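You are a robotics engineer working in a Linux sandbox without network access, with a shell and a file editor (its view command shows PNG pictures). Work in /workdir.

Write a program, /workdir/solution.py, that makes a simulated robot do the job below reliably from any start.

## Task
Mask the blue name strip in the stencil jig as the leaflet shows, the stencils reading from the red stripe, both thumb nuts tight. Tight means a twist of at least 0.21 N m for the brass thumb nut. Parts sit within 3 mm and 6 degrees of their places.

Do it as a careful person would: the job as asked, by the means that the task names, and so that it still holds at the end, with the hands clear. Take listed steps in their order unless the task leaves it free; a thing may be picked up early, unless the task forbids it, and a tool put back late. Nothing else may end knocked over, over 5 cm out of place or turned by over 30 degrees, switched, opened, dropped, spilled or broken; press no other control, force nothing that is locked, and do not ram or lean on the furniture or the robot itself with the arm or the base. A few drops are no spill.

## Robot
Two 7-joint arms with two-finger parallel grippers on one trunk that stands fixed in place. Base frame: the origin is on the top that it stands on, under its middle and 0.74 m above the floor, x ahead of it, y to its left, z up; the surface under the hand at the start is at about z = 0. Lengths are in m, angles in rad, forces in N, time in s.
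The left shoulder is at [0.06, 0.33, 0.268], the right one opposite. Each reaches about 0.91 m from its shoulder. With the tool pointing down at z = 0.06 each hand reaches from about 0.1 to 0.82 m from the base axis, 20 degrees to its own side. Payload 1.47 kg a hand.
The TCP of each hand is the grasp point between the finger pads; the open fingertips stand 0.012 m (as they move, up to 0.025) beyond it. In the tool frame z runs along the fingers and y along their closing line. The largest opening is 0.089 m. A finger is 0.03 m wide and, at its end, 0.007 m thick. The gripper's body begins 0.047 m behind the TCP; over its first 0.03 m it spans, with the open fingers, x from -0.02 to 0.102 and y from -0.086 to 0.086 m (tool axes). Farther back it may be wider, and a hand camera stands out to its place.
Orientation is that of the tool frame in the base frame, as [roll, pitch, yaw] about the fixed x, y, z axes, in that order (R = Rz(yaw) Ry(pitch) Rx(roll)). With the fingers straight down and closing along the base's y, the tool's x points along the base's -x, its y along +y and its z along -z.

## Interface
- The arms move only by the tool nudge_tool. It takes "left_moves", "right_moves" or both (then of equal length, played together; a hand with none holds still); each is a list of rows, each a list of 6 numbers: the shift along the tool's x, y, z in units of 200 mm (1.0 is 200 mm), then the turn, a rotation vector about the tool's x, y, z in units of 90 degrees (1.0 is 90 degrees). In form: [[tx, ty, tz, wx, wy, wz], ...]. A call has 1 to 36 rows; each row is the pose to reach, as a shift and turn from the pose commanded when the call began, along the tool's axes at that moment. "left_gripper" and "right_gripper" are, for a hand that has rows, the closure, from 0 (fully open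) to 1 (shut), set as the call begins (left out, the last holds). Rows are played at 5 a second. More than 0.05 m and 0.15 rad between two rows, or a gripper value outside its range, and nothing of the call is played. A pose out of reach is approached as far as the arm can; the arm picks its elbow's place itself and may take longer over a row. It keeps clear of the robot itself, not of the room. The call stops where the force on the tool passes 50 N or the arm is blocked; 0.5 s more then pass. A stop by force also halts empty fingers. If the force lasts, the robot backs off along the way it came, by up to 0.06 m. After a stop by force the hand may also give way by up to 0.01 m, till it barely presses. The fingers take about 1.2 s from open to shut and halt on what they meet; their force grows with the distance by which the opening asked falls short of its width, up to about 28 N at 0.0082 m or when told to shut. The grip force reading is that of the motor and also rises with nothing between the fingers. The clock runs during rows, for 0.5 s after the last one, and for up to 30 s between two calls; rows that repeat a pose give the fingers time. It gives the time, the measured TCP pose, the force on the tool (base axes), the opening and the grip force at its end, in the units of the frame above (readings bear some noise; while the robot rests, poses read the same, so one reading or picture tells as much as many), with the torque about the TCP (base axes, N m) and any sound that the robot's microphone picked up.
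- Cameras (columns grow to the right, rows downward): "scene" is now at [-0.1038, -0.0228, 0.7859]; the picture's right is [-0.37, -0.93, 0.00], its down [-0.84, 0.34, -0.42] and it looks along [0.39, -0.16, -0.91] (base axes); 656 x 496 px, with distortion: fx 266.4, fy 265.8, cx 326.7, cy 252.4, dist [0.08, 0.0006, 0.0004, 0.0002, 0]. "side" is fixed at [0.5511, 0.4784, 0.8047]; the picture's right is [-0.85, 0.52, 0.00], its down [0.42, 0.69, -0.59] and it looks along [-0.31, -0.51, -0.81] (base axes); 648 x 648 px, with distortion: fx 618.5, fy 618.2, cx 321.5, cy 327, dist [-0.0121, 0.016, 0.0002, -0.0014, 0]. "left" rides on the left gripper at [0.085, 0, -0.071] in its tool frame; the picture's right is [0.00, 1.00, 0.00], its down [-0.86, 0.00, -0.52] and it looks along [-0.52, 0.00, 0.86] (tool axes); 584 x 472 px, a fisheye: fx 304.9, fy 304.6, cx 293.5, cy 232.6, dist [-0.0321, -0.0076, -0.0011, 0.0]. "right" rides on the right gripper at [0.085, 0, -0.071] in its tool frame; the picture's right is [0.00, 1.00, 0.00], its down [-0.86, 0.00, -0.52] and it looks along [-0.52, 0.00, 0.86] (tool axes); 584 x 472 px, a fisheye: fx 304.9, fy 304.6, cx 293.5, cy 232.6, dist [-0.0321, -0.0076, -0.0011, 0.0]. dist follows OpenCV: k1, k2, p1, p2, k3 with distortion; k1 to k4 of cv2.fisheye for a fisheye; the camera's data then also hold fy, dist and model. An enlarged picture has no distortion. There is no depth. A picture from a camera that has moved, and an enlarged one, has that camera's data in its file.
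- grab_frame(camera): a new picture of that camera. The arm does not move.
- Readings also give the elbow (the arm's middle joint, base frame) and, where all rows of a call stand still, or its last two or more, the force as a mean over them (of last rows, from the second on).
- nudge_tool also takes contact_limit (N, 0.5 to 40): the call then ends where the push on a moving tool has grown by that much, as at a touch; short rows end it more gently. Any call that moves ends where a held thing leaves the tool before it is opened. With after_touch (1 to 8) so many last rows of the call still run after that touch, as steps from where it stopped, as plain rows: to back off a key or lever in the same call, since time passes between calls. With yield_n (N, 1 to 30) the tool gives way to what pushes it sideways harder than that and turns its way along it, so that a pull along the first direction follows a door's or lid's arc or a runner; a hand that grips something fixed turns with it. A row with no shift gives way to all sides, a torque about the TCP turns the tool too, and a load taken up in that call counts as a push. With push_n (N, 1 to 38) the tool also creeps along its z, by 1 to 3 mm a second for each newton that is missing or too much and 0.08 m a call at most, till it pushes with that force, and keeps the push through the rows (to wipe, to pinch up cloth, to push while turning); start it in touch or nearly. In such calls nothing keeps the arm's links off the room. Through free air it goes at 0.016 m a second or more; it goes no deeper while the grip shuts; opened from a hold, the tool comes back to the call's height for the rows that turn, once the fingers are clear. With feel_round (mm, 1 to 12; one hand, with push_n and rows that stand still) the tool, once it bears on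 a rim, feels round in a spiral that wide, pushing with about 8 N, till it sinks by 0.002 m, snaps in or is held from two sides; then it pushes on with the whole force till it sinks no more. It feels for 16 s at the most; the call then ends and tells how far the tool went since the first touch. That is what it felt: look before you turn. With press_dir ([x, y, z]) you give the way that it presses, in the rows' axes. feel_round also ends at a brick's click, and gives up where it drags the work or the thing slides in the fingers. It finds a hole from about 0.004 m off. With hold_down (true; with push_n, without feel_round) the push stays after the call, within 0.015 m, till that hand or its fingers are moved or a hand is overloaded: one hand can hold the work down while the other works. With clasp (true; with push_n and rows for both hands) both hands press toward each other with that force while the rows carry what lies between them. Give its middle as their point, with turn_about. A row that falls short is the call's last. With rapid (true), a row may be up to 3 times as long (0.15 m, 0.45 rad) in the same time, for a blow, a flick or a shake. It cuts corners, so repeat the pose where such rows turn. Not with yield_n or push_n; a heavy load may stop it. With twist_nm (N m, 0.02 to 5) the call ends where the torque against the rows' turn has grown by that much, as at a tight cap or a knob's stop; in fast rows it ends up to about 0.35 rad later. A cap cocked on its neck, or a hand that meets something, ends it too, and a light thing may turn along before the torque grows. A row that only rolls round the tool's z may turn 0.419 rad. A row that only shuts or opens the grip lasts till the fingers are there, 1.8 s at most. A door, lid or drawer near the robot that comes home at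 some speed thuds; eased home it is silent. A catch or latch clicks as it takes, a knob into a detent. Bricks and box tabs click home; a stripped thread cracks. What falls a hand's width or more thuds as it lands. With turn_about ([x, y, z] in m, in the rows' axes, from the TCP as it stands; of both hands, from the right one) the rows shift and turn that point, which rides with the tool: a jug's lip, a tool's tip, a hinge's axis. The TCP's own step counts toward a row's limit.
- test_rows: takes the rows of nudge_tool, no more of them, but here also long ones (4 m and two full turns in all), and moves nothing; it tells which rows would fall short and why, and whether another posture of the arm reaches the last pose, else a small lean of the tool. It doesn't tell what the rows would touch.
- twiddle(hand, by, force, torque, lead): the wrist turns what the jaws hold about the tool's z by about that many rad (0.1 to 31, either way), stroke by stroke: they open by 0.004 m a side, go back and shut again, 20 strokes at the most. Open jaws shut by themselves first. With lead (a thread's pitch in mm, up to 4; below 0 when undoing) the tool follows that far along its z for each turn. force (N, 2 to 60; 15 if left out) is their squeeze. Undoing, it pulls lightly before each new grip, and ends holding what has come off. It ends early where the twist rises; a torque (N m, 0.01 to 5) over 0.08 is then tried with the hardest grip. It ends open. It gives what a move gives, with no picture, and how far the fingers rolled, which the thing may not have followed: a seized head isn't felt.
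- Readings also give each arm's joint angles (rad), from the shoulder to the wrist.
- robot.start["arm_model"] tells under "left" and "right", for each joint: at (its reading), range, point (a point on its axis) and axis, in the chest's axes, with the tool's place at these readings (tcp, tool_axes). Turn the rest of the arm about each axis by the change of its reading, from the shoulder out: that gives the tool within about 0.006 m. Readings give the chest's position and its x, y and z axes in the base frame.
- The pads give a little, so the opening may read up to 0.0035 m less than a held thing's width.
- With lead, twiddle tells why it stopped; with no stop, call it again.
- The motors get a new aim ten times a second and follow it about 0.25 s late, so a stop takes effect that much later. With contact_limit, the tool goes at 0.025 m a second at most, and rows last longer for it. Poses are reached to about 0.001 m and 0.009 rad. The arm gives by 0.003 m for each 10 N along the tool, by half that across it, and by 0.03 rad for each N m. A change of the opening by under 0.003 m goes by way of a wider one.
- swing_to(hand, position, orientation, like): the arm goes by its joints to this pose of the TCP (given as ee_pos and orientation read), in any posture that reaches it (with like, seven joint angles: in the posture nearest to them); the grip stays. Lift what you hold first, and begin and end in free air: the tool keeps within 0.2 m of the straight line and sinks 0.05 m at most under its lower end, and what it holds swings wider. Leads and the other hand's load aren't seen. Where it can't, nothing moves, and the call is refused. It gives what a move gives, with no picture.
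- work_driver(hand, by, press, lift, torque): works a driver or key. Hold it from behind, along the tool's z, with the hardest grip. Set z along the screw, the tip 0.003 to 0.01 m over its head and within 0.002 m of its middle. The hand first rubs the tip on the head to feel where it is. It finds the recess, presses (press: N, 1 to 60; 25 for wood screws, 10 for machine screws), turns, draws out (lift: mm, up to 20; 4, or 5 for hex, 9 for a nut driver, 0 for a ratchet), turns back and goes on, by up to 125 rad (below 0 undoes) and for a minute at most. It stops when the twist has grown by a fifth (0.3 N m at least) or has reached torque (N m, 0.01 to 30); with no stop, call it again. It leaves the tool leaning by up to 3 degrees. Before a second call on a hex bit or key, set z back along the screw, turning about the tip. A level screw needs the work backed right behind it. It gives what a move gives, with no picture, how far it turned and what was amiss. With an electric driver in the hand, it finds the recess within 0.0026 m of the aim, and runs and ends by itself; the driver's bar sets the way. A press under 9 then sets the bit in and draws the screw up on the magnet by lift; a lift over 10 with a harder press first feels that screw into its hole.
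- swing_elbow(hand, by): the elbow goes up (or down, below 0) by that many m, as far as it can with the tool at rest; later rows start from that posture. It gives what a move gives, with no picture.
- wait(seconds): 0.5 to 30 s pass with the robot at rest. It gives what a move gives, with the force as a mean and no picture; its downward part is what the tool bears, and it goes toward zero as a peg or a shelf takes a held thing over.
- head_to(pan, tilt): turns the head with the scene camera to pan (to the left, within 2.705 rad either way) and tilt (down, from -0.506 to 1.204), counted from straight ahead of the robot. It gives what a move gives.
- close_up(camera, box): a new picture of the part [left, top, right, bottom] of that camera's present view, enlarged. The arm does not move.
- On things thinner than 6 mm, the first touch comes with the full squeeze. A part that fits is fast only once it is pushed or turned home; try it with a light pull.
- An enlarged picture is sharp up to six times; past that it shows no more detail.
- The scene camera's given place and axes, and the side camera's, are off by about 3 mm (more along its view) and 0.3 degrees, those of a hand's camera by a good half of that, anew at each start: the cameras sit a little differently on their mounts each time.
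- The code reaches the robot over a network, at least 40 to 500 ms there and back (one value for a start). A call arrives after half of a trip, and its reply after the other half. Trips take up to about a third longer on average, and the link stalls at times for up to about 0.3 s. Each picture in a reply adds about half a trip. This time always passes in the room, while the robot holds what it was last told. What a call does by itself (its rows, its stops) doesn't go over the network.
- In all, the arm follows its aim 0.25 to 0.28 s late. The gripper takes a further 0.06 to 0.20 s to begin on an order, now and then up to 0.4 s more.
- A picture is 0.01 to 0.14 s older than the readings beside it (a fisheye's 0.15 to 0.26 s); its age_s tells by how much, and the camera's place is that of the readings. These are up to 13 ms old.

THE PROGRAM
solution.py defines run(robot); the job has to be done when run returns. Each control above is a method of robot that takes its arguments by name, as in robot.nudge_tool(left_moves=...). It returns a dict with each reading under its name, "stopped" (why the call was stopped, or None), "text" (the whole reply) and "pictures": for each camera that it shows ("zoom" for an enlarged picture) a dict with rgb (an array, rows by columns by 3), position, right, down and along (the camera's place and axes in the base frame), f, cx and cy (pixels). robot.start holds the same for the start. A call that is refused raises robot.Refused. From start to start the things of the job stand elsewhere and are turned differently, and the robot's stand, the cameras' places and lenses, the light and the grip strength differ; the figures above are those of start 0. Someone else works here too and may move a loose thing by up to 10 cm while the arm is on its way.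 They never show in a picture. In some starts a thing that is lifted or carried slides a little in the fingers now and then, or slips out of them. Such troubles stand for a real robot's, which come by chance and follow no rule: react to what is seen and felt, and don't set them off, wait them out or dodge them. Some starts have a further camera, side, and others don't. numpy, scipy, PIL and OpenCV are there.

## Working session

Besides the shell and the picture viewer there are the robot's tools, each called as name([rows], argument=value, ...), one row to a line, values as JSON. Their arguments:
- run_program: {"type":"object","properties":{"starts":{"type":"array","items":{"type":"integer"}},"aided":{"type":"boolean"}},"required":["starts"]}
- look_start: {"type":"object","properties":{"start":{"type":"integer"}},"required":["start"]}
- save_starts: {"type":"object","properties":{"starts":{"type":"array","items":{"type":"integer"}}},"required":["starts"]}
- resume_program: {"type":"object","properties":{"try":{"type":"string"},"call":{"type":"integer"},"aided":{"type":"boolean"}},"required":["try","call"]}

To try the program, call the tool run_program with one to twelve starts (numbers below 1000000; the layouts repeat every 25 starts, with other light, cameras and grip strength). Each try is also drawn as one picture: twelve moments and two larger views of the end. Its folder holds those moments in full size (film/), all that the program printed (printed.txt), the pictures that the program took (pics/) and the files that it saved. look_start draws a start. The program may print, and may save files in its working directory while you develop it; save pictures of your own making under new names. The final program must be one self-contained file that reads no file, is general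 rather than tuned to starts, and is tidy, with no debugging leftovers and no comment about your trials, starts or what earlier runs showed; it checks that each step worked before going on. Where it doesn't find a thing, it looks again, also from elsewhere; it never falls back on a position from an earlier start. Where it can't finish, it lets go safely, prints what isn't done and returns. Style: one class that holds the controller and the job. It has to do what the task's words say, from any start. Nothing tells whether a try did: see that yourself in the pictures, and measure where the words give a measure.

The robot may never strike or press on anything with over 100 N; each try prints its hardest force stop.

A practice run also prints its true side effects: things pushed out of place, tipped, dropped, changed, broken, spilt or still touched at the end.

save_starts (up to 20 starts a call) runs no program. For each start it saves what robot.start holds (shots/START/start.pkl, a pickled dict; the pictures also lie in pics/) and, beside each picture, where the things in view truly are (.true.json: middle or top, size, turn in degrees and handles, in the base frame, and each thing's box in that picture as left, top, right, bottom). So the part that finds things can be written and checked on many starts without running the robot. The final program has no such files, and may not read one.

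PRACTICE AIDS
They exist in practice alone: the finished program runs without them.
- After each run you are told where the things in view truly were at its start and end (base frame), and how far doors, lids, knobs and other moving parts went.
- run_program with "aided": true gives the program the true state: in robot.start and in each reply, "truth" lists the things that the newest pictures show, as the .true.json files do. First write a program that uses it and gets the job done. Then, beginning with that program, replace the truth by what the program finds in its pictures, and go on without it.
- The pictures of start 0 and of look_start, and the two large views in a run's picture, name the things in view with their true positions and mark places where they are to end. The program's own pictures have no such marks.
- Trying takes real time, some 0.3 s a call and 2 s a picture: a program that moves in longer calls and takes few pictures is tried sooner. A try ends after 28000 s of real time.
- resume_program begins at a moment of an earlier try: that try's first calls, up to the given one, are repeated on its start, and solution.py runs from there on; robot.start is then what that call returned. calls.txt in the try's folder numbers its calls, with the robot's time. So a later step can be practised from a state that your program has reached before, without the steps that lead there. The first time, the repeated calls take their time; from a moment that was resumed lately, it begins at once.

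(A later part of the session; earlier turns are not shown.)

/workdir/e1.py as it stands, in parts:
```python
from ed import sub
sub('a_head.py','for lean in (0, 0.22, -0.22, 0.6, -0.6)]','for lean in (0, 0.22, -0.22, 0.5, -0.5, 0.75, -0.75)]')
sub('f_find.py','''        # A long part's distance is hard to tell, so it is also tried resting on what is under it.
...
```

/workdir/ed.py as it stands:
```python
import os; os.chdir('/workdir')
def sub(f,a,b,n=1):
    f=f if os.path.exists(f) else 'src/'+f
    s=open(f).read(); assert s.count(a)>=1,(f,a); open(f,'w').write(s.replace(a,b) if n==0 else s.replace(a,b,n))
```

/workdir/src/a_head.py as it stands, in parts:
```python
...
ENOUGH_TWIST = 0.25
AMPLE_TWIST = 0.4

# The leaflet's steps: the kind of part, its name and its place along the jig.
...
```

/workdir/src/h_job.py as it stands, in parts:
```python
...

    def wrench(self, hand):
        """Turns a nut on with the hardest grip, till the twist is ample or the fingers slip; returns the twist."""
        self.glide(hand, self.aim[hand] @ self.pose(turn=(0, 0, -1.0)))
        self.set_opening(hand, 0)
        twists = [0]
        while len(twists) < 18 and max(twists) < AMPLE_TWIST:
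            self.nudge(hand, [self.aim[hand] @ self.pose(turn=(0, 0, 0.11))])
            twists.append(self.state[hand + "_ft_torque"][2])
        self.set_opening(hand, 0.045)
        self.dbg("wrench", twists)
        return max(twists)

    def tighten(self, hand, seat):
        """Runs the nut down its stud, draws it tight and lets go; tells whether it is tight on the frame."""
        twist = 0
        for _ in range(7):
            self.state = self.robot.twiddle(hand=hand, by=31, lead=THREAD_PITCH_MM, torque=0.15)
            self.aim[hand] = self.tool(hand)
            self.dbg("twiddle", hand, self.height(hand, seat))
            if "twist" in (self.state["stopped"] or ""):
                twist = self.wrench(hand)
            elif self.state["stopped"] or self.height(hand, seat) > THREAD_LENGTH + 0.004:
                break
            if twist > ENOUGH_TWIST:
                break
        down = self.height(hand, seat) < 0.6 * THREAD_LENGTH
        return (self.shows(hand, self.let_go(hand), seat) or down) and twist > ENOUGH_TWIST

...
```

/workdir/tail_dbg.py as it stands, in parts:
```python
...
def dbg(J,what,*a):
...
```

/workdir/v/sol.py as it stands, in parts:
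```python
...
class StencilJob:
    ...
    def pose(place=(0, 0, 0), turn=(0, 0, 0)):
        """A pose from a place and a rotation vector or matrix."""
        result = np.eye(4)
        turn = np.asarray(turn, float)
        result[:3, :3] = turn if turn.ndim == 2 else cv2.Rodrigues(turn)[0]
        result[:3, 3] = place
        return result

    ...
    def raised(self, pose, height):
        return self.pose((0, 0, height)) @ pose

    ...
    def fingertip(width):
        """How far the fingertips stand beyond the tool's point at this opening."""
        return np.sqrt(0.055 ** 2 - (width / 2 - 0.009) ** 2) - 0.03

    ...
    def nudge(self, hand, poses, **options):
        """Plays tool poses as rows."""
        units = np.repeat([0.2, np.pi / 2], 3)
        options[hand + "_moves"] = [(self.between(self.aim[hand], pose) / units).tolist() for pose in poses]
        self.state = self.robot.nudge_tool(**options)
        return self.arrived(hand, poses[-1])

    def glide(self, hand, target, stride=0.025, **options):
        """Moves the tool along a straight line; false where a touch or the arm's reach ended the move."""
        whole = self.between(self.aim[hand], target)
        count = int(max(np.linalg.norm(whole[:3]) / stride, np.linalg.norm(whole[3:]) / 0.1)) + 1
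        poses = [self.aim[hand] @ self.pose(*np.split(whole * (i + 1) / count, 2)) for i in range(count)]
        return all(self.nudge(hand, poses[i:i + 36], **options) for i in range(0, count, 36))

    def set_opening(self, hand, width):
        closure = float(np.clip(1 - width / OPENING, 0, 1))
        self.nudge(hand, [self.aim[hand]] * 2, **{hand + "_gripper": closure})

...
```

```bash
cd /workdir && cat src/c_motion.py; cat src/g_plan.py
```

```text
    # ------------------------------------------------------------------ motion

    def tool(self, hand):
        turn = Rotation.from_euler("xyz", self.state[hand + "_orientation"]).as_matrix()
        return self.pose(self.state[hand + "_ee_pos"], turn)

    def joints(self, hand):
        return np.array(self.state[hand + "_joint angles"], float)

    @staticmethod
    def steps(first, second):
        """Postures along the straight way in joint space."""
        count = int(np.abs(second - first) @ (0.6, 0.6, 0.4, 0.4, 0.25, 0.25, 0.15) / 0.03) + 3
        return np.linspace(first, second, count)

    def route(self, hand, goal):
        """Postures through which the arm reaches the goal without touching anything, or None."""
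        start, balls, boxes = self.joints(hand), self.carried_balls(hand), self.obstacles()
        ends = np.array([start, goal])
        near_ends = np.minimum(self.clearance(hand, ends, balls, boxes) - 0.002, 0.012)

        def free(first, second):
            way = self.steps(first, second)
            distance = np.abs(way[:, None] - ends).max(2)
            needed = np.minimum((near_ends + 0.04 * distance).min(1), 0.012)
            return (self.clearance(hand, way, balls, boxes) >= needed).all()

        if free(start, goal):
            return [goal]
        homeward = -0.08 * self.arms[hand]["side"]
        shifts = [(0, 0, 0.05), (0, 0, 0.12), (0, 0, 0.25), (0.1, 0, 0.02), (0.05, homeward, 0.02)]
        lifted = [self.pose(shift) @ tool for tool in self.links(hand, ends)[1] for shift in shifts]
        above, reached = self.converge(hand, np.array(lifted), np.repeat(ends, len(shifts), 0))
        folded = [(turn, shoulder, 0, elbow, 0, np.pi - shoulder - elbow, wrist)
                  for turn in (start[0], (start[0] + goal[0]) / 2, goal[0], 0.2)
                  for shoulder, elbow in ((-0.9, 2.6), (-0.6, 2.0), (-0.2, 2.3), (-0.35, 0.9), (0.1, 1.8), (0, 1.2))
                  for wrist in (start[6], (start[6] + goal[6]) / 2, goal[6])]
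        vias = np.vstack([above[reached], folded])
        nodes = np.vstack([ends, vias[self.clearance(hand, vias, balls, boxes) > 0.012]])
        lengths = np.linalg.norm((nodes[:, None] - nodes) * (1, 1, 1, 1, 0.6, 0.6, 0.4), axis=2) + 0.3
        lengths[0, 1] = lengths[1, 0] = 0
        checked = set()
        for _ in range(400):
            before = dijkstra(lengths, indices=1, return_predecessors=True)[1]
            if before[0] < 0:
                return None
            path = [0]
            while path[-1] != 1:
                path.append(before[path[-1]])
            for a, b in zip(path, path[1:]):
                if (a, b) not in checked and not free(nodes[a], nodes[b]):
                    lengths[a, b] = lengths[b, a] = 0
                    break
                checked.add((a, b))
            else:
                return list(nodes[path[1:]])
        return None

    def swing(self, hand, goal):
        """Goes straight in joint space, in pieces over which the tool stays near a straight line."""
        way = self.steps(self.joints(hand), goal)
        tools = self.links(hand, way)[1]
        places = tools[:, :3, 3]
        bow = np.linalg.norm(places - np.linspace(places[0], places[-1], len(way)), axis=1).max()
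        if bow > 0.14 or places[:, 2].min() < min(places[0, 2], places[-1, 2]) - 0.03:
            return self.swing(hand, way[len(way) // 2]) and self.swing(hand, goal)
        try:
            self.state = self.robot.swing_to(
                hand=hand, position=places[-1].tolist(), like=goal.tolist(),
                orientation=Rotation.from_matrix(tools[-1, :3, :3]).as_euler("xyz").tolist())
        except self.robot.Refused:
            self.setbacks.append((hand, tools[-1]))
            return False
        if self.state["stopped"] and "held thing" not in self.state["stopped"]:
            self.knocks += 1
            self.setbacks.append((hand, tools[-1]))
        return self.arrived(hand, tools[-1])

    def arrived(self, hand, target):
        """Tells whether the last move reached its target, and notes where the arm now aims."""
        if self.state["stopped"]:
            self.settle(hand)
            return False
        off, askew = np.linalg.norm(self.between(self.tool(hand), target).reshape(2, 3), axis=1)
        self.aim[hand] = target if off < 0.0014 and askew < 0.02 else self.tool(hand)
        if off > 0.004 or askew > 0.04:
            self.setbacks.append((hand, target))
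            return False
        return True

    def settle(self, hand):
        """Lets an arm that was stopped come to rest, since it may still be giving way."""
        self.dbg("settle", hand, self.tool(hand))
        self.state = {**self.robot.wait(seconds=0.5), "stopped": self.state["stopped"]}
        self.aim[hand] = self.tool(hand)
        self.dbg("settled", hand, self.tool(hand))

    def travel(self, hand, goal):
        """Takes the arm to a posture; after a few knocks the room is no longer trusted, and the arms stay."""
        path = self.route(hand, goal) if self.knocks < 3 else None
        return path is not None and all(self.swing(hand, joints) for joints in path)

    def nudge(self, hand, poses, **options):
        """Plays tool poses as rows."""
        units = np.repeat([0.2, np.pi / 2], 3)
        options[hand + "_moves"] = [(self.between(self.aim[hand], pose) / units).tolist() for pose in poses]
        self.state = self.robot.nudge_tool(**options)
        return self.arrived(hand, poses[-1])

    def glide(self, hand, target, stride=0.025, **options):
        """Moves the tool along a straight line; false where a touch or the arm's reach ended the move."""
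        whole = self.between(self.aim[hand], target)
        count = int(max(np.linalg.norm(whole[:3]) / stride, np.linalg.norm(whole[3:]) / 0.1)) + 1
        poses = [self.aim[hand] @ self.pose(*np.split(whole * (i + 1) / count, 2)) for i in range(count)]
        return all(self.nudge(hand, poses[i:i + 36], **options) for i in range(0, count, 36))

    def set_opening(self, hand, width):
        closure = float(np.clip(1 - width / OPENING, 0, 1))
        self.nudge(hand, [self.aim[hand]] * 2, **{hand + "_gripper": closure})

    def withdraw(self, hand):
        """Draws a hand that is far out straight back and a little up, ready to stop at a touch."""
        excess = self.aim[hand][0, 3] - 0.45
        if excess > 0.04:
            self.glide(hand, self.pose((-excess, 0, 0.3 * excess)) @ self.aim[hand], contact_limit=10)

    def make_way(self, hand):
        """Parks the other arm."""
        other = HANDS[hand == "left"]
        return np.abs(self.joints(other) - PARKED).max() < 0.15 or self.travel(other, PARKED)

    def free_postures(self, hand, tools, balls, boxes):
        """For each tool pose the best posture that touches nothing once the other arm is parked, and its cost."""
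        joints, cost = self.postures(hand, tools)
        found = np.isfinite(cost)
        if found.any():
            gap = self.clearance(hand, joints[found], balls, boxes, PARKED)
            limbs = self.clearance(hand, joints[found], PALM, boxes, PARKED)
            cost[found] += np.where(gap > 0.0005, 40 * np.maximum(0, 0.025 - limbs), np.inf)
        for pose in [pose for which, pose in self.setbacks if which == hand]:
            offset = np.linalg.inv(pose) @ tools
            alike = np.trace(offset[:, :3, :3], axis1=1, axis2=2) > 1 + 2 * np.cos(0.4)
            cost[alike & (np.linalg.norm(offset[:, :3, 3], axis=1) < 0.1)] += 1.5
        best = np.arange(len(cost)), cost.argmin(1)
        return joints[best], cost[best]

    def effort(self, hand, joints):
        return 0.15 * np.abs(joints - self.joints(hand)).max(-1)

    # ------------------------------------------------------------------ choosing a grip

    def grip(self, across, toward, tips, half_width):
        """A grip in the part's frame: the closing line, the fingers' direction and the fingertips' place."""
        axes = np.c_[np.cross(across, toward), across, toward]
        return {"tool": self.pose(tips - self.fingertip(2 * half_width) * toward, axes), "width": 2 * half_width}

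    def square_grips(self, kind):
        """Grips from straight above a part, with which it can be put into the jig, the best first."""
        half = HALF[kind]
        depths = {"strip": (0.008, 0.006), "stencil": (0.0095, 0.007), "frame": (0.0095, 0.0075, 0.0055),
                  "nut": (0.011, 0.008)}[kind]
        # A long part is taken off its middle, so that the hand's camera sees one of its ends.
        offset = {"strip": 0.02, "frame": 0.03}.get(kind, 0)
        options = [(0, depth, 0.5 * rank) for rank, depth in enumerate(depths)]
        if kind == "stencil":
            options += [(0.3, 0.007, 1.0), (-0.3, 0.007, 1.0)]
        grips = []
        for slant, depth, cost in options:
            for yaw in np.arange(12) * np.pi / 6 if kind == "nut" else (0, np.pi):
                ahead = np.array([np.cos(yaw), np.sin(yaw), 0])
                grip = self.grip(np.cross(ahead, (0, 0, 1)), np.sin(slant) * ahead - (0, 0, np.cos(slant)),
                                 offset * ahead + (0, 0, half[2] - depth), half[1])
                grips.append({**grip, "cost": cost})
        return grips

    @staticmethod
    def holds(kind, down):
        """Where the fingers can close on a part, in its frame.

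        Each hold is the closing line, the half width, the middle, how far past it the fingertips may go, and a cost.
        """
        half, (x, y, z) = HALF[kind], np.eye(3)
        broad, narrow = (0.004, 0.0, -0.004), (0.004, 0.0015, -0.0005)
        if kind == "stencil":
            # Across its narrow way only the plate of a stencil can be gripped.
            return [(y, half[1], 0 * z, broad, 0), (x, half[0], 0.0085 * z, (0.007, 0.0035, 0.0015), 0.6)]
        if kind == "nut" and abs(down[2]) < 0.8:
            return [(np.cross(down, z) / np.hypot(*down[:2]), half[0], RIM_Z * z, narrow, 0),
                    (z, half[2], 0 * z, broad, 0)]
        if kind == "nut":
            return [(np.cos(yaw) * x + np.sin(yaw) * y, half[0], RIM_Z * z, narrow, 0)
                    for yaw in np.arange(4) * np.pi / 4]
        others = [(z, half[2], 0)] if kind == "strip" else [(y, BAR_HALF, side * BAR_Y) for side in (1, -1)]
        return [(axis, half_width, along * x + aside * y, broad if kind == "strip" else narrow,
                 20 * (abs(along) + abs(aside)))
                for axis, half_width, aside in [(y, half[1], 0), *others] for along in (0, 0.04, -0.04)]

    def slanted_grips(self, part):
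        """Grips across any level axis of a part, from above or aslant, with which it can be moved or turned."""
        down, grips = -part["pose"][2, :3], []
        slants = (0.3, 0.45, 0.6, 0.9) if part["kind"] in SMALL else (0.3,)
        shifts = (0, 0.006, -0.006) if part["kind"] in SMALL else (0,)
        for axis, half_width, middle, depths, cost in self.holds(part["kind"], down):
            if abs(axis @ down) > (0.75 if part["kind"] == "frame" else 0.65):
                continue
            toward = down - axis * (axis @ down)
            toward /= np.linalg.norm(toward)
            for slant, shift in [(0, 0), *itertools.product((*slants, *np.negative(slants)), shifts)]:
                way = Rotation.from_rotvec(slant * axis).apply(toward)
                for side, (rank, depth) in itertools.product((1, -1), enumerate(depths)):
                    grip = self.grip(side * axis, way, middle + depth * way + shift * np.cross(axis, way), half_width)
                    grips.append({**grip, "cost": cost + abs(slant) + 0.5 * rank + 50 * abs(shift)})
        return grips

    def crowding(self, hand, tools, balls):
        """How far the gripper comes into the room that an arm keeps free round its own foot."""
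        centres = balls[:, :3] @ tools[:, :3, :3].transpose(0, 2, 1) + tools[:, None, :3, 3]
        reach = np.linalg.norm((centres - self.arms[hand]["foot"])[..., :2], axis=2) - balls[:, 3]
        return np.maximum(np.where(centres[..., 2] < 0.06, 0.081, 0.063) - reach, 0).max(1)

    def takeable(self, part, grips):
        """Those grips with which a hand gets round the part where it lies, each with hand, opening and posture."""
        boxes, result = self.obstacles([part]), []
        retreat = RETREAT[part["kind"]]
        for width, (spare, penalty) in itertools.product({grip["width"] for grip in grips}, ((0.018, 0), (0.008, 0.6))):
            opening = min(width + spare, OPENING)
            balls = np.vstack([self.gripper_balls(opening), self.gripper_balls(width)])
            done = {id(grip["tool"]) for grip in result if grip["roomy"]}
            left = [grip for grip in grips if grip["width"] == width and id(grip["tool"]) not in done]
            tools = np.array([part["pose"] @ grip["tool"] for grip in left]).reshape(-1, 4, 4)
            fits = self.tool_gaps(tools, balls, boxes) > 0.001 if left else np.zeros(0, bool)
            for hand in HANDS if fits.any() else ():
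                joints, cost = self.free_postures(hand, tools[fits], balls, boxes)
                above, reached = self.converge(hand, tools[fits] @ self.pose((0, 0, -retreat)), joints)
                for share in (0.3, 0.65, 1):
                    reached &= self.clearance(hand, joints + share * (above - joints), balls, boxes, PARKED) > 0.001
                crowding = self.crowding(hand, tools[fits], balls)
                cost += penalty + self.effort(hand, above) + 400 * crowding + 10 * (crowding > 0.004)
                cost[~reached] = np.inf
                result += [{**grip, "hand": hand, "opening": opening, "above": q, "cost": grip["cost"] + c,
                            "roomy": crowded == 0}
                           for grip, q, c, crowded in zip(itertools.compress(left, fits), above, cost, crowding)
                           if np.isfinite(c)]
        return sorted(result, key=lambda grip: grip["cost"])

    def best_set_down(self, part, options):
        """Of some (grip, pose of the part, extra cost) the cheapest that the grip's hand can reach, or None."""
        boxes, plans = self.obstacles([part]), []
        for hand, width in {(grip["hand"], grip["width"]) for grip, _, _ in options}:
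            mine = [option for option in options if (option[0]["hand"], option[0]["width"]) == (hand, width)]
            tools = np.array([goal @ grip["tool"] for grip, goal, _ in mine])
            balls = self.gripper_balls(min(width + 0.01, OPENING))
            joints, cost = self.free_postures(hand, tools, balls, boxes)
            plans += [{**grip, "goal": goal, "there": q, "cost": grip["cost"] + extra + c}
                      for (grip, goal, extra), q, c in zip(mine, joints, cost) if np.isfinite(c)]
        return min(plans, key=lambda plan: plan["cost"], default=None)

    def plan_direct(self, part, seats):
        """A grip with which one hand takes the part and puts it on one of its seats, or None."""
        if part["pose"][2, 2] < 0.8 or part["name"] is None:
            return None
        grips = self.takeable(part, self.square_grips(part["kind"]))
        return self.best_set_down(part, [({**grip, "direct": True}, seat, 0) for grip in grips[:16] for seat in seats])

    def free_spots(self, part, seats):
        """Open places on the board from which a hand can bring the part to its seat, the nearest first."""
        spots = [(x, y, BOARD_TOP) for x in np.linspace(-0.3, 0.3, 13) for y in (-0.12, -0.06, 0, 0.06, 0.11)]
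        spots = self.apply(self.jig, spots)
        boxes = self.obstacles([part])
        room = self.gaps(spots[:, None], 0, self.obstacles([part], floors=False))
        away = np.linalg.norm(spots - part["pose"][:3, 3], axis=1)
        order = np.argsort(away - 8 * np.minimum(room, 0.08))
        spots = spots[order][(room[order] > 0.044) & (away[order] > 0.04)]
        grip, usable = self.square_grips(part["kind"])[0], np.zeros(len(spots), bool)
        balls = self.gripper_balls(grip["width"])
        for hand in HANDS if len(spots) else ():
            if self.free_postures(hand, [seat @ grip["tool"] for seat in seats], PALM, boxes)[1].min() < 3:
                tools = [self.pointing_down(spot + (0, 0, height), yaw) for spot in spots for yaw in (1.57, -1.57)
                         for height in (0.05, 0.04 + RETREAT[part["kind"]])]
                usable |= self.free_postures(hand, tools, balls, boxes)[1].reshape(-1, 2, 2).max(2).min(1) < 0.8
        return spots[usable]

    def turnings(self, part, grip):
        """Ways to set a gripped part down, upright or toward that or else as it lies: (pose over a spot, cost)."""
        up = part["pose"][2, :3]
        tilt = np.arccos(np.clip(up[2], -1, 1))
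        hinge = np.cross(up, (0, 0, 1)) if tilt < 2.8 else grip["tool"][:3, 1]
        hinge = hinge / (np.linalg.norm(hinge) + 1e-9)
        settles = {"stencil": 0.4, "nut": 0.6, "strip": 0.85, "frame": 0.85}[part["kind"]]
        leans = [0] if tilt < 0.6 else [0, settles / 2, settles] if tilt < 2 else [1.4, -1.4, 1.6, -1.6, 1.8, -1.8]
        leans = [(lean, 1.5 * abs(lean)) for lean in leans]
        if tilt >= 0.6:
            leans.append((np.pi if tilt > 2.4 else np.pi / 2, 8))
        fingers = np.vstack([self.gripper_balls(min(grip["width"] + spare, OPENING)) for spare in (0, 0.01)])
        result = []
        for lean, cost in leans:
            turned = self.pose(turn=lean * hinge)
            tool = turned @ grip["tool"]
            needed = 0.002 - (self.apply(tool, fingers[:, :3])[:, 2] - fingers[:, 3]).min()
            height = -self.apply(turned, np.vstack(self.models[part["kind"]]["bodies"]))[:, 2].min()
            if tool[2, 2] < -0.5 and needed < height + 0.006:
                cost += 2 * (1 + tool[2, 2]) + 100 * max(0, needed - height)
                result.append((self.raised(turned, max(height, needed)), cost))
        return result

    def plan_detour(self, part, seats):
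        """A grip with which the part is brought to an open place, and turned upright or toward that, or None."""
        options = [(grip, *turning) for grip in self.takeable(part, self.slanted_grips(part))
                   for turning in self.turnings(part, grip)]
        options = sorted(options, key=lambda option: option[0]["cost"] + option[2])
        by_hand = [[option for option in options if option[0]["hand"] == hand] for hand in HANDS]
        spots = self.free_spots(part, seats) if options else []
        neighbours, balls = self.obstacles([part], floors=False), self.part_balls(part["kind"], np.eye(4))
        for rank, first in itertools.product(range(0, min(12, max(map(len, by_hand))), 3), range(0, len(spots), 4)):
            goals = [(grip, self.pose(spot, (0, 0, yaw)) @ turned, cost + 0.3 * abs(np.cos(yaw)))
                     for mine in by_hand for grip, turned, cost in mine[rank:rank + 3]
                     for spot in spots[first:first + 4] for yaw in np.arange(8) * np.pi / 4]
            roomy = self.tool_gaps([goal for _, goal, _ in goals], balls, neighbours) > 0.014
            plan = self.best_set_down(part, list(itertools.compress(goals, roomy)))
            if plan is not None:
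                return {**plan, "direct": False}
        return None

    def seats(self, kind, name, x):
        """The poses in which a part is rightly placed at x along the jig."""
        turns = 4 if kind == "nut" else 2 if kind != "stencil" or name == "zero" else 1
        return [self.jig @ self.pose((x, 0, SEAT_Z[kind]), (0, 0, 2 * np.pi * i / turns)) for i in range(turns)]
```

```bash
cd /workdir && grep -n "def fingertip" -A8 src/b_kin.py; grep -h "twiddle" runs/042_start317/log.txt | head -30; grep -h "^twiddle\|  twiddle" runs/04[02]_*/log.txt | head -5; sed -n 1,60p dbg.py 2>/dev/null | head -100; cat mk.sh fin.sh
```

```text
125:    def fingertip(width):
126-        """How far the fingertips stand beyond the tool's point at this opening."""
127-        return np.sqrt(0.055 ** 2 - (width / 2 - 0.009) ** 2) - 0.03
128-
129-    def gripper_balls(self, width):
130-        tip, gap = self.fingertip(width), width / 2
131-        finger = [(x, gap + 0.0035, tip - 0.0035, 0.0038) for x in (-0.012, -0.004, 0.004, 0.012)]
132-        finger += [(x, gap + 0.006, tip - depth, 0.007) for x in (-0.009, 0, 0.009) for depth in (0.014, 0.027)]
133-        finger += [(0, gap + 0.014, tip - 0.047, 0.019), (0, gap + 0.021, -0.067, 0.021)]
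#438 t860 twiddle 4.0 [-0.2 -0.9 -1.1] [-2.  1.  0.] 
#439 t923 twiddle 2.8 [-0.4 -0.3 -0.1] [ 0. -1.  2.] 
  #440 STOP twiddle the twist at the wrist rose to the torque asked for
#440 t958 twiddle 2.1 [-0.2 -0.4 -0.9] [-1. -1. -1.] 
  #461 STOP twiddle the twist at the wrist rose to the torque asked for
#461 t996 twiddle 2.3 [-0.1 -0.4 -0.2] [0. 0. 0.] 
#522 t1165 twiddle 3.7 [ 0.4  0.3 -0.4] [ 2. -3. -1.] 
#523 t1227 twiddle -0.2 [-0.7  0.9 -0.4] [ 0.  2. -1.] 
  #524 STOP twiddle the twist at the wrist rose to the torque asked for
#524 t1252 twiddle -0.5 [-0.1  0.2  0.3] [ 1.  3. -1.] 
cd /workdir; cat src/[a-y]_*.py tail_dbg.py $1 > solution.py; python -c "import ast;ast.parse(open('solution.py').read())"; wc -l solution.py
cd /workdir
cat src/[a-y]_*.py | grep -v 'self\.dbg(' > solution.py
printf '\n\ndef run(robot):\n    StencilJob(robot).run()\n' >> solution.py
python -c "import ast;ast.parse(open('solution.py').read())"; wc -l solution.py; awk 'length>120' solution.py | wc -l; grep -c dbg solution.py; md5sum solution.py
```

```bash
cd /workdir && cp -r src src_bak_047 && PYTHONPATH=/workdir python - <<'E'
from ed import sub
sub('h_job.py','''    def wrench(self, hand):
        """Turns a nut on with the hardest grip, till the twist is ample or the fingers slip; returns the twist."""
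        self.glide(hand, self.aim[hand] @ self.pose(turn=(0, 0, -1.0)))
        self.set_opening(hand, 0)
        twists = [0]
        while len(twists) < 18 and max(twists) < AMPLE_TWIST:
            self.nudge(hand, [self.aim[hand] @ self.pose(turn=(0, 0, 0.11))])
            twists.append(self.state[hand + "_ft_torque"][2])
        self.set_opening(hand, 0.045)
        self.dbg("wrench", twists)
        return max(twists)
''','''    def wrench(self, hand, seat):
        """Turns a snug nut on with a deep, hard grip, for a few strokes or till the twist is ample; returns that."""
        tips = self.aim[hand][2, 3] - self.fingertip(self.held[hand]["width"])
        start = self.raised(self.aim[hand], seat[2, 3] - WRENCH_DEPTH - tips) @ self.pose(turn=(0, 0, -1.0))
        twist = 0
        for _ in range(4):
            self.glide(hand, start, contact_limit=8)
            self.set_opening(hand, 0)
            twists = [0]
            while len(twists) < 18 and max(twists) < AMPLE_TWIST:
                self.nudge(hand, [self.aim[hand] @ self.pose(turn=(0, 0, 0.11))])
                twists.append(self.state[hand + "_ft_torque"][2])
            self.set_opening(hand, 0.045)
            self.dbg("wrench", twists)
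            twist = max(twist, *twists)
            if twist >= AMPLE_TWIST:
                break
        return twist
''')
sub('h_job.py','twist = self.wrench(hand)','twist = self.wrench(hand, seat)')
sub('a_head.py','AMPLE_TWIST = 0.4\n','AMPLE_TWIST = 0.36\n\n# How far below a nut\'s middle the fingertips reach to draw it tight.\nWRENCH_DEPTH = 0.0045\n')
E
cat tail_dbg.py | head -120
```

```text
import pickle, traceback, copy
SNAP=("jig","mount","loose","seated","held","aim","setbacks","home","knocks")
NAMES={'blue name strip':('strip','strip'),'black clamp frame':('frame','frame'),'brass thumb nut':('nut','nut')}
LOG=open('log.txt','w')
def log(*a):
    with np.printoptions(precision=1,suppress=True,linewidth=200): print(*a,file=LOG,flush=True)
class Rec:
    """Development only: logs calls and keeps the pictures."""
    def __init__(s,r): s.r=r; s.start=r.start; s.Refused=r.Refused; s.truth=r.start.get('truth') or []; s.pics=[]; s.n=0; s.t=0; s.ev=[]; s.snaps={}
    def __getattr__(s,n):
        def f(**k):
            J=s.job; s.snaps[s.n]=copy.deepcopy({a:getattr(J,a) for a in SNAP if hasattr(J,a)})
            s.n+=1
            try: x=getattr(s.r,n)(**k)
            except s.Refused as e: log('  REFUSED',n,str(e)[:200]); raise
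            s.t=x.get('time_s',s.t)
            if x.get('truth') is not None: s.truth=x['truth']
            if x.get('stopped') and 'as much as was asked' not in x['stopped'] and 'it sank' not in x['stopped']: log(f'  #{s.n} STOP',n,x['stopped'][:110])
            for key in x:
                if 'sound' in key or 'heard' in key: log(f'  #{s.n} SOUND',x[key])
            if n in('grab_frame','close_up'):
                for c,p in x['pictures'].items():
                    p=dict(p); p['rgb']=None
                    s.pics.append({'camera':k['camera'],'pic':p,'n':s.n,'truth':x.get('truth'),'w':s.job.state.get(k['camera']+'_grip_width'),'tool':s.job.tool(k['camera']) if k['camera'] in HANDS else None})
            return x
        return f
def nearest(R,pose,kind):
    c=[t for t in R.truth if NAMES.get(t['name'],(t['name'].split()[-1],))[0]==kind]
    if not c: return ''
    t=min(c,key=lambda t:np.linalg.norm(np.array(t['centre'])-pose[:3,3]))
    return f"err {np.round((pose[:3,3]-t['centre'])*1000,1)} {t['name'].split()[0]} tilt {np.degrees(np.arccos(np.clip(pose[2,2],-1,1))):.0f}/{t['tilt']}"
def dbg(J,what,*a):
    R=J.robot; head=f'#{R.n} t{R.t:.0f} {what}'
    if what=='held':
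        hand,merit,n,view,model,pose,old,new=a; d=new@np.linalg.inv(old)
        log(head,f'{merit:.2f} n{n}',(new[:3,3]-old[:3,3])*1000,J.between(np.eye(4),d)[3:]*1000,nearest(R,pose,model['kind']),'w',J.state[hand+'_grip_width'])
        R.ev.append((what,len(R.pics)-1,dict(J.held[hand]),pose))
    elif what=='plan': log(head,a[0]['name'],a[1]['hand'],'direct' if a[1]['direct'] else 'DETOUR',round(float(a[1]['cost']),2),a[0]['pose'][:3,3]*1000)
    elif what=='seen': log(head,a[0]['name'],f"{a[0]['edges']:.2f} {a[0]['area']:.2f}",nearest(R,a[0]['pose'],a[0]['kind'])); R.ev.append((what,len(R.pics)-1,dict(a[0]),a[0]['pose']))
    elif what=='shows': log(head,a[0]['name'],f'{a[1]:.2f}',a[2][[0,1,2,5]]*1000); R.ev.append((what,len(R.pics)-1,dict(a[0]),a[3]))
    elif what=='felt': log(head,round(a[1]*1000,1),J.state.get(f'the {a[0]} tool went since the first touch'),np.array(J.state[a[0]+'_force']))
    elif what in('lowered','twiddle'): log(head,round(a[1]*1000,1),np.array(J.state[a[0]+'_force']),np.array(J.state[a[0]+'_ft_torque'])*100,getattr(J,'_touched','') if what=='lowered' else '')
    elif what=='touched': J._touched=round(a[1]*1000,1)
    elif what=='settle': J._before=a[1]
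    elif what=='settled':
        d=(a[1]-J._before)[:3,3]*1000
        if np.linalg.norm(d)>1.5: log(head,d)
    elif what=='seat': log(head,a[0]*1000)
    else: log(head,*a)
StencilJob.dbg=dbg
def traced(name,show):
    f=getattr(StencilJob,name)
    def g(J,*a,**k):
        r=f(J,*a,**k); s=show(J,r,*a)
        if s is not None: log(f'#{J.robot.n} t{J.robot.t:.0f} {name}',s)
        return r
    setattr(StencilJob,name,g)
traced('calibrate',lambda J,r:f"{r} {np.round(J.jig[:2,3]*1000,1)} {np.arctan2(J.jig[0,0],-J.jig[1,0])*1000:.1f} {[np.round(J.between(np.eye(4),J.mount[h])*1000,1) for h in HANDS]}")
traced('survey',lambda J,r,*a:' '.join(f"{p['name']}:{p['edges']:.2f}/{p['area']:.2f}" for p in J.loose))
traced('scan',lambda J,r,h,k,e:f"{h} known {len(k)} doubtful {np.round(r,2).tolist()}")
traced('attempt',lambda J,r,*a:f'{a[0][1]} {"ok" if r is None else np.round(r,3).tolist()}')
traced('review',lambda J,r:f'{r}')
traced('put_back',lambda J,r,*a:'')
def why(J,r,hand,target):
    if not r and not J.state['stopped']: return f"short {np.round(J.between(J.tool(hand),target)*1000)} {[l[:150] for l in J.state['text'].split(chr(10)) if not l.startswith(('left','right','chest','time'))]}"
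traced('arrived',why)
traced('swing',lambda J,r,h,q:f'POSTURE {h} {np.round(q,2).tolist()} got {np.round(J.joints(h),2).tolist()}' if r and np.abs(J.joints(h)-q).max()>0.15 else None)
for n in('grasp','lift','bring','travel','inspect','insert','find_stud','tighten'): traced(n,lambda J,r,*a:None if r else 'FAILED')
def resumed(robot,folder,call):
    D=pickle.load(open(f'/workdir/runs/{folder}/data.pkl','rb')); R=Rec(robot); R.start=D['start']; J=StencilJob(R); R.job=J; R.n=call
    J.state=robot.start if 'left_ee_pos' in robot.start else robot.wait(seconds=0.5)
    J.jig,J.mount=D['jig'],D['mount']; J.__dict__.update(D.get('snaps',{}).get(call,{})); J.aim={h:J.tool(h) for h in HANDS}
    return R,J
RESUME=None
def main(J): J.run()
def run(robot):
    if RESUME: R,J=resumed(robot,*RESUME)
    else: R=Rec(robot); J=StencilJob(R); R.job=J
    try: main(J)
    except Exception: print(traceback.format_exc()[-700:]); log(traceback.format_exc())
    finally:
        pickle.dump({'pics':R.pics,'ev':R.ev,'snaps':R.snaps,'jig':J.jig,'mount':J.mount,'start':{k:v for k,v in robot.start.items()}},open('data.pkl','wb'))
        print('seated',len(J.seated),'t',round(R.t),'calls',R.n)
```

```bash
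cd /workdir && sh mk.sh && python -m pyflakes solution.py 2>/dev/null | head; cat t46.py; python t46.py 2>&1 | tail -40
```

```text
1687 solution.py
import glob,re,numpy as np
R=[];noise=[]
for f in sorted(glob.glob('runs/0[34][0-9]_start*/log.txt')):
    gf=None
    for l in open(f):
        if ' lifted ' in l: gf=float(l.split()[-1])
        if ' twiddle ' in l and 'STOP' not in l:
            m=re.findall(r'\[(.*?)\]',l)
            if len(m)>1: noise.append(float(m[1].split()[2]))
        if ' wrench ' in l and gf:
            v=sorted(eval(l[l.index('['):]))[::-1]; R.append((gf,v[0],v[1] if len(v)>6 else np.nan,v[2] if len(v)>6 else np.nan,f[5:-8]))
print('noise sd',np.std(noise),np.mean(noise),len(R))
for lo,hi in((0,21),(21,23),(23,25),(25,27),(27,40)):
    a=np.array([r[:4] for r in R if lo<=r[0]<hi]); 
    if len(a): print(lo,hi,len(a),'min grip',a[:,0].min(),'peak',a[:,1].min(),a[:,1].mean().round(3),'2nd',np.nanmin(a[:,2]),np.nanmean(a[:,2]).round(3),'3rd',np.nanmin(a[:,3]))
for r in sorted(R,key=lambda r:r[1])[:10]: print(r)
noise sd 1.918394296802546 -0.06547619047619048 109
0 21 1 min grip 20.6 peak 0.3 0.3 2nd 0.28 0.28 3rd 0.26
21 23 14 min grip 21.3 peak 0.25 0.321 2nd 0.23 0.286 3rd 0.19
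23 25 7 min grip 23.5 peak 0.29 0.331 2nd 0.27 0.304 3rd 0.25
25 27 7 min grip 25.2 peak 0.33 0.359 2nd 0.31 0.33 3rd 0.29
27 40 80 min grip 27.2 peak 0.3 0.395 2nd 0.29 0.353 3rd 0.2
(22.5, 0.25, 0.24, 0.24, '042_start317')
(22.5, 0.26, 0.23, 0.19, '042_start317')
(21.5, 0.28, 0.23, 0.19, '042_start320')
(21.3, 0.28, 0.23, 0.23, '044_start318')
(23.5, 0.29, 0.28, 0.28, '031_start700014')
(23.8, 0.3, 0.29, 0.26, '037_start100')
(27.8, 0.3, 0.29, 0.28, '042_start314')
(21.5, 0.3, 0.26, 0.26, '042_start317')
(20.6, 0.3, 0.28, 0.26, '044_start318')
(21.6, 0.31, 0.25, 0.24, '042_start316')
```

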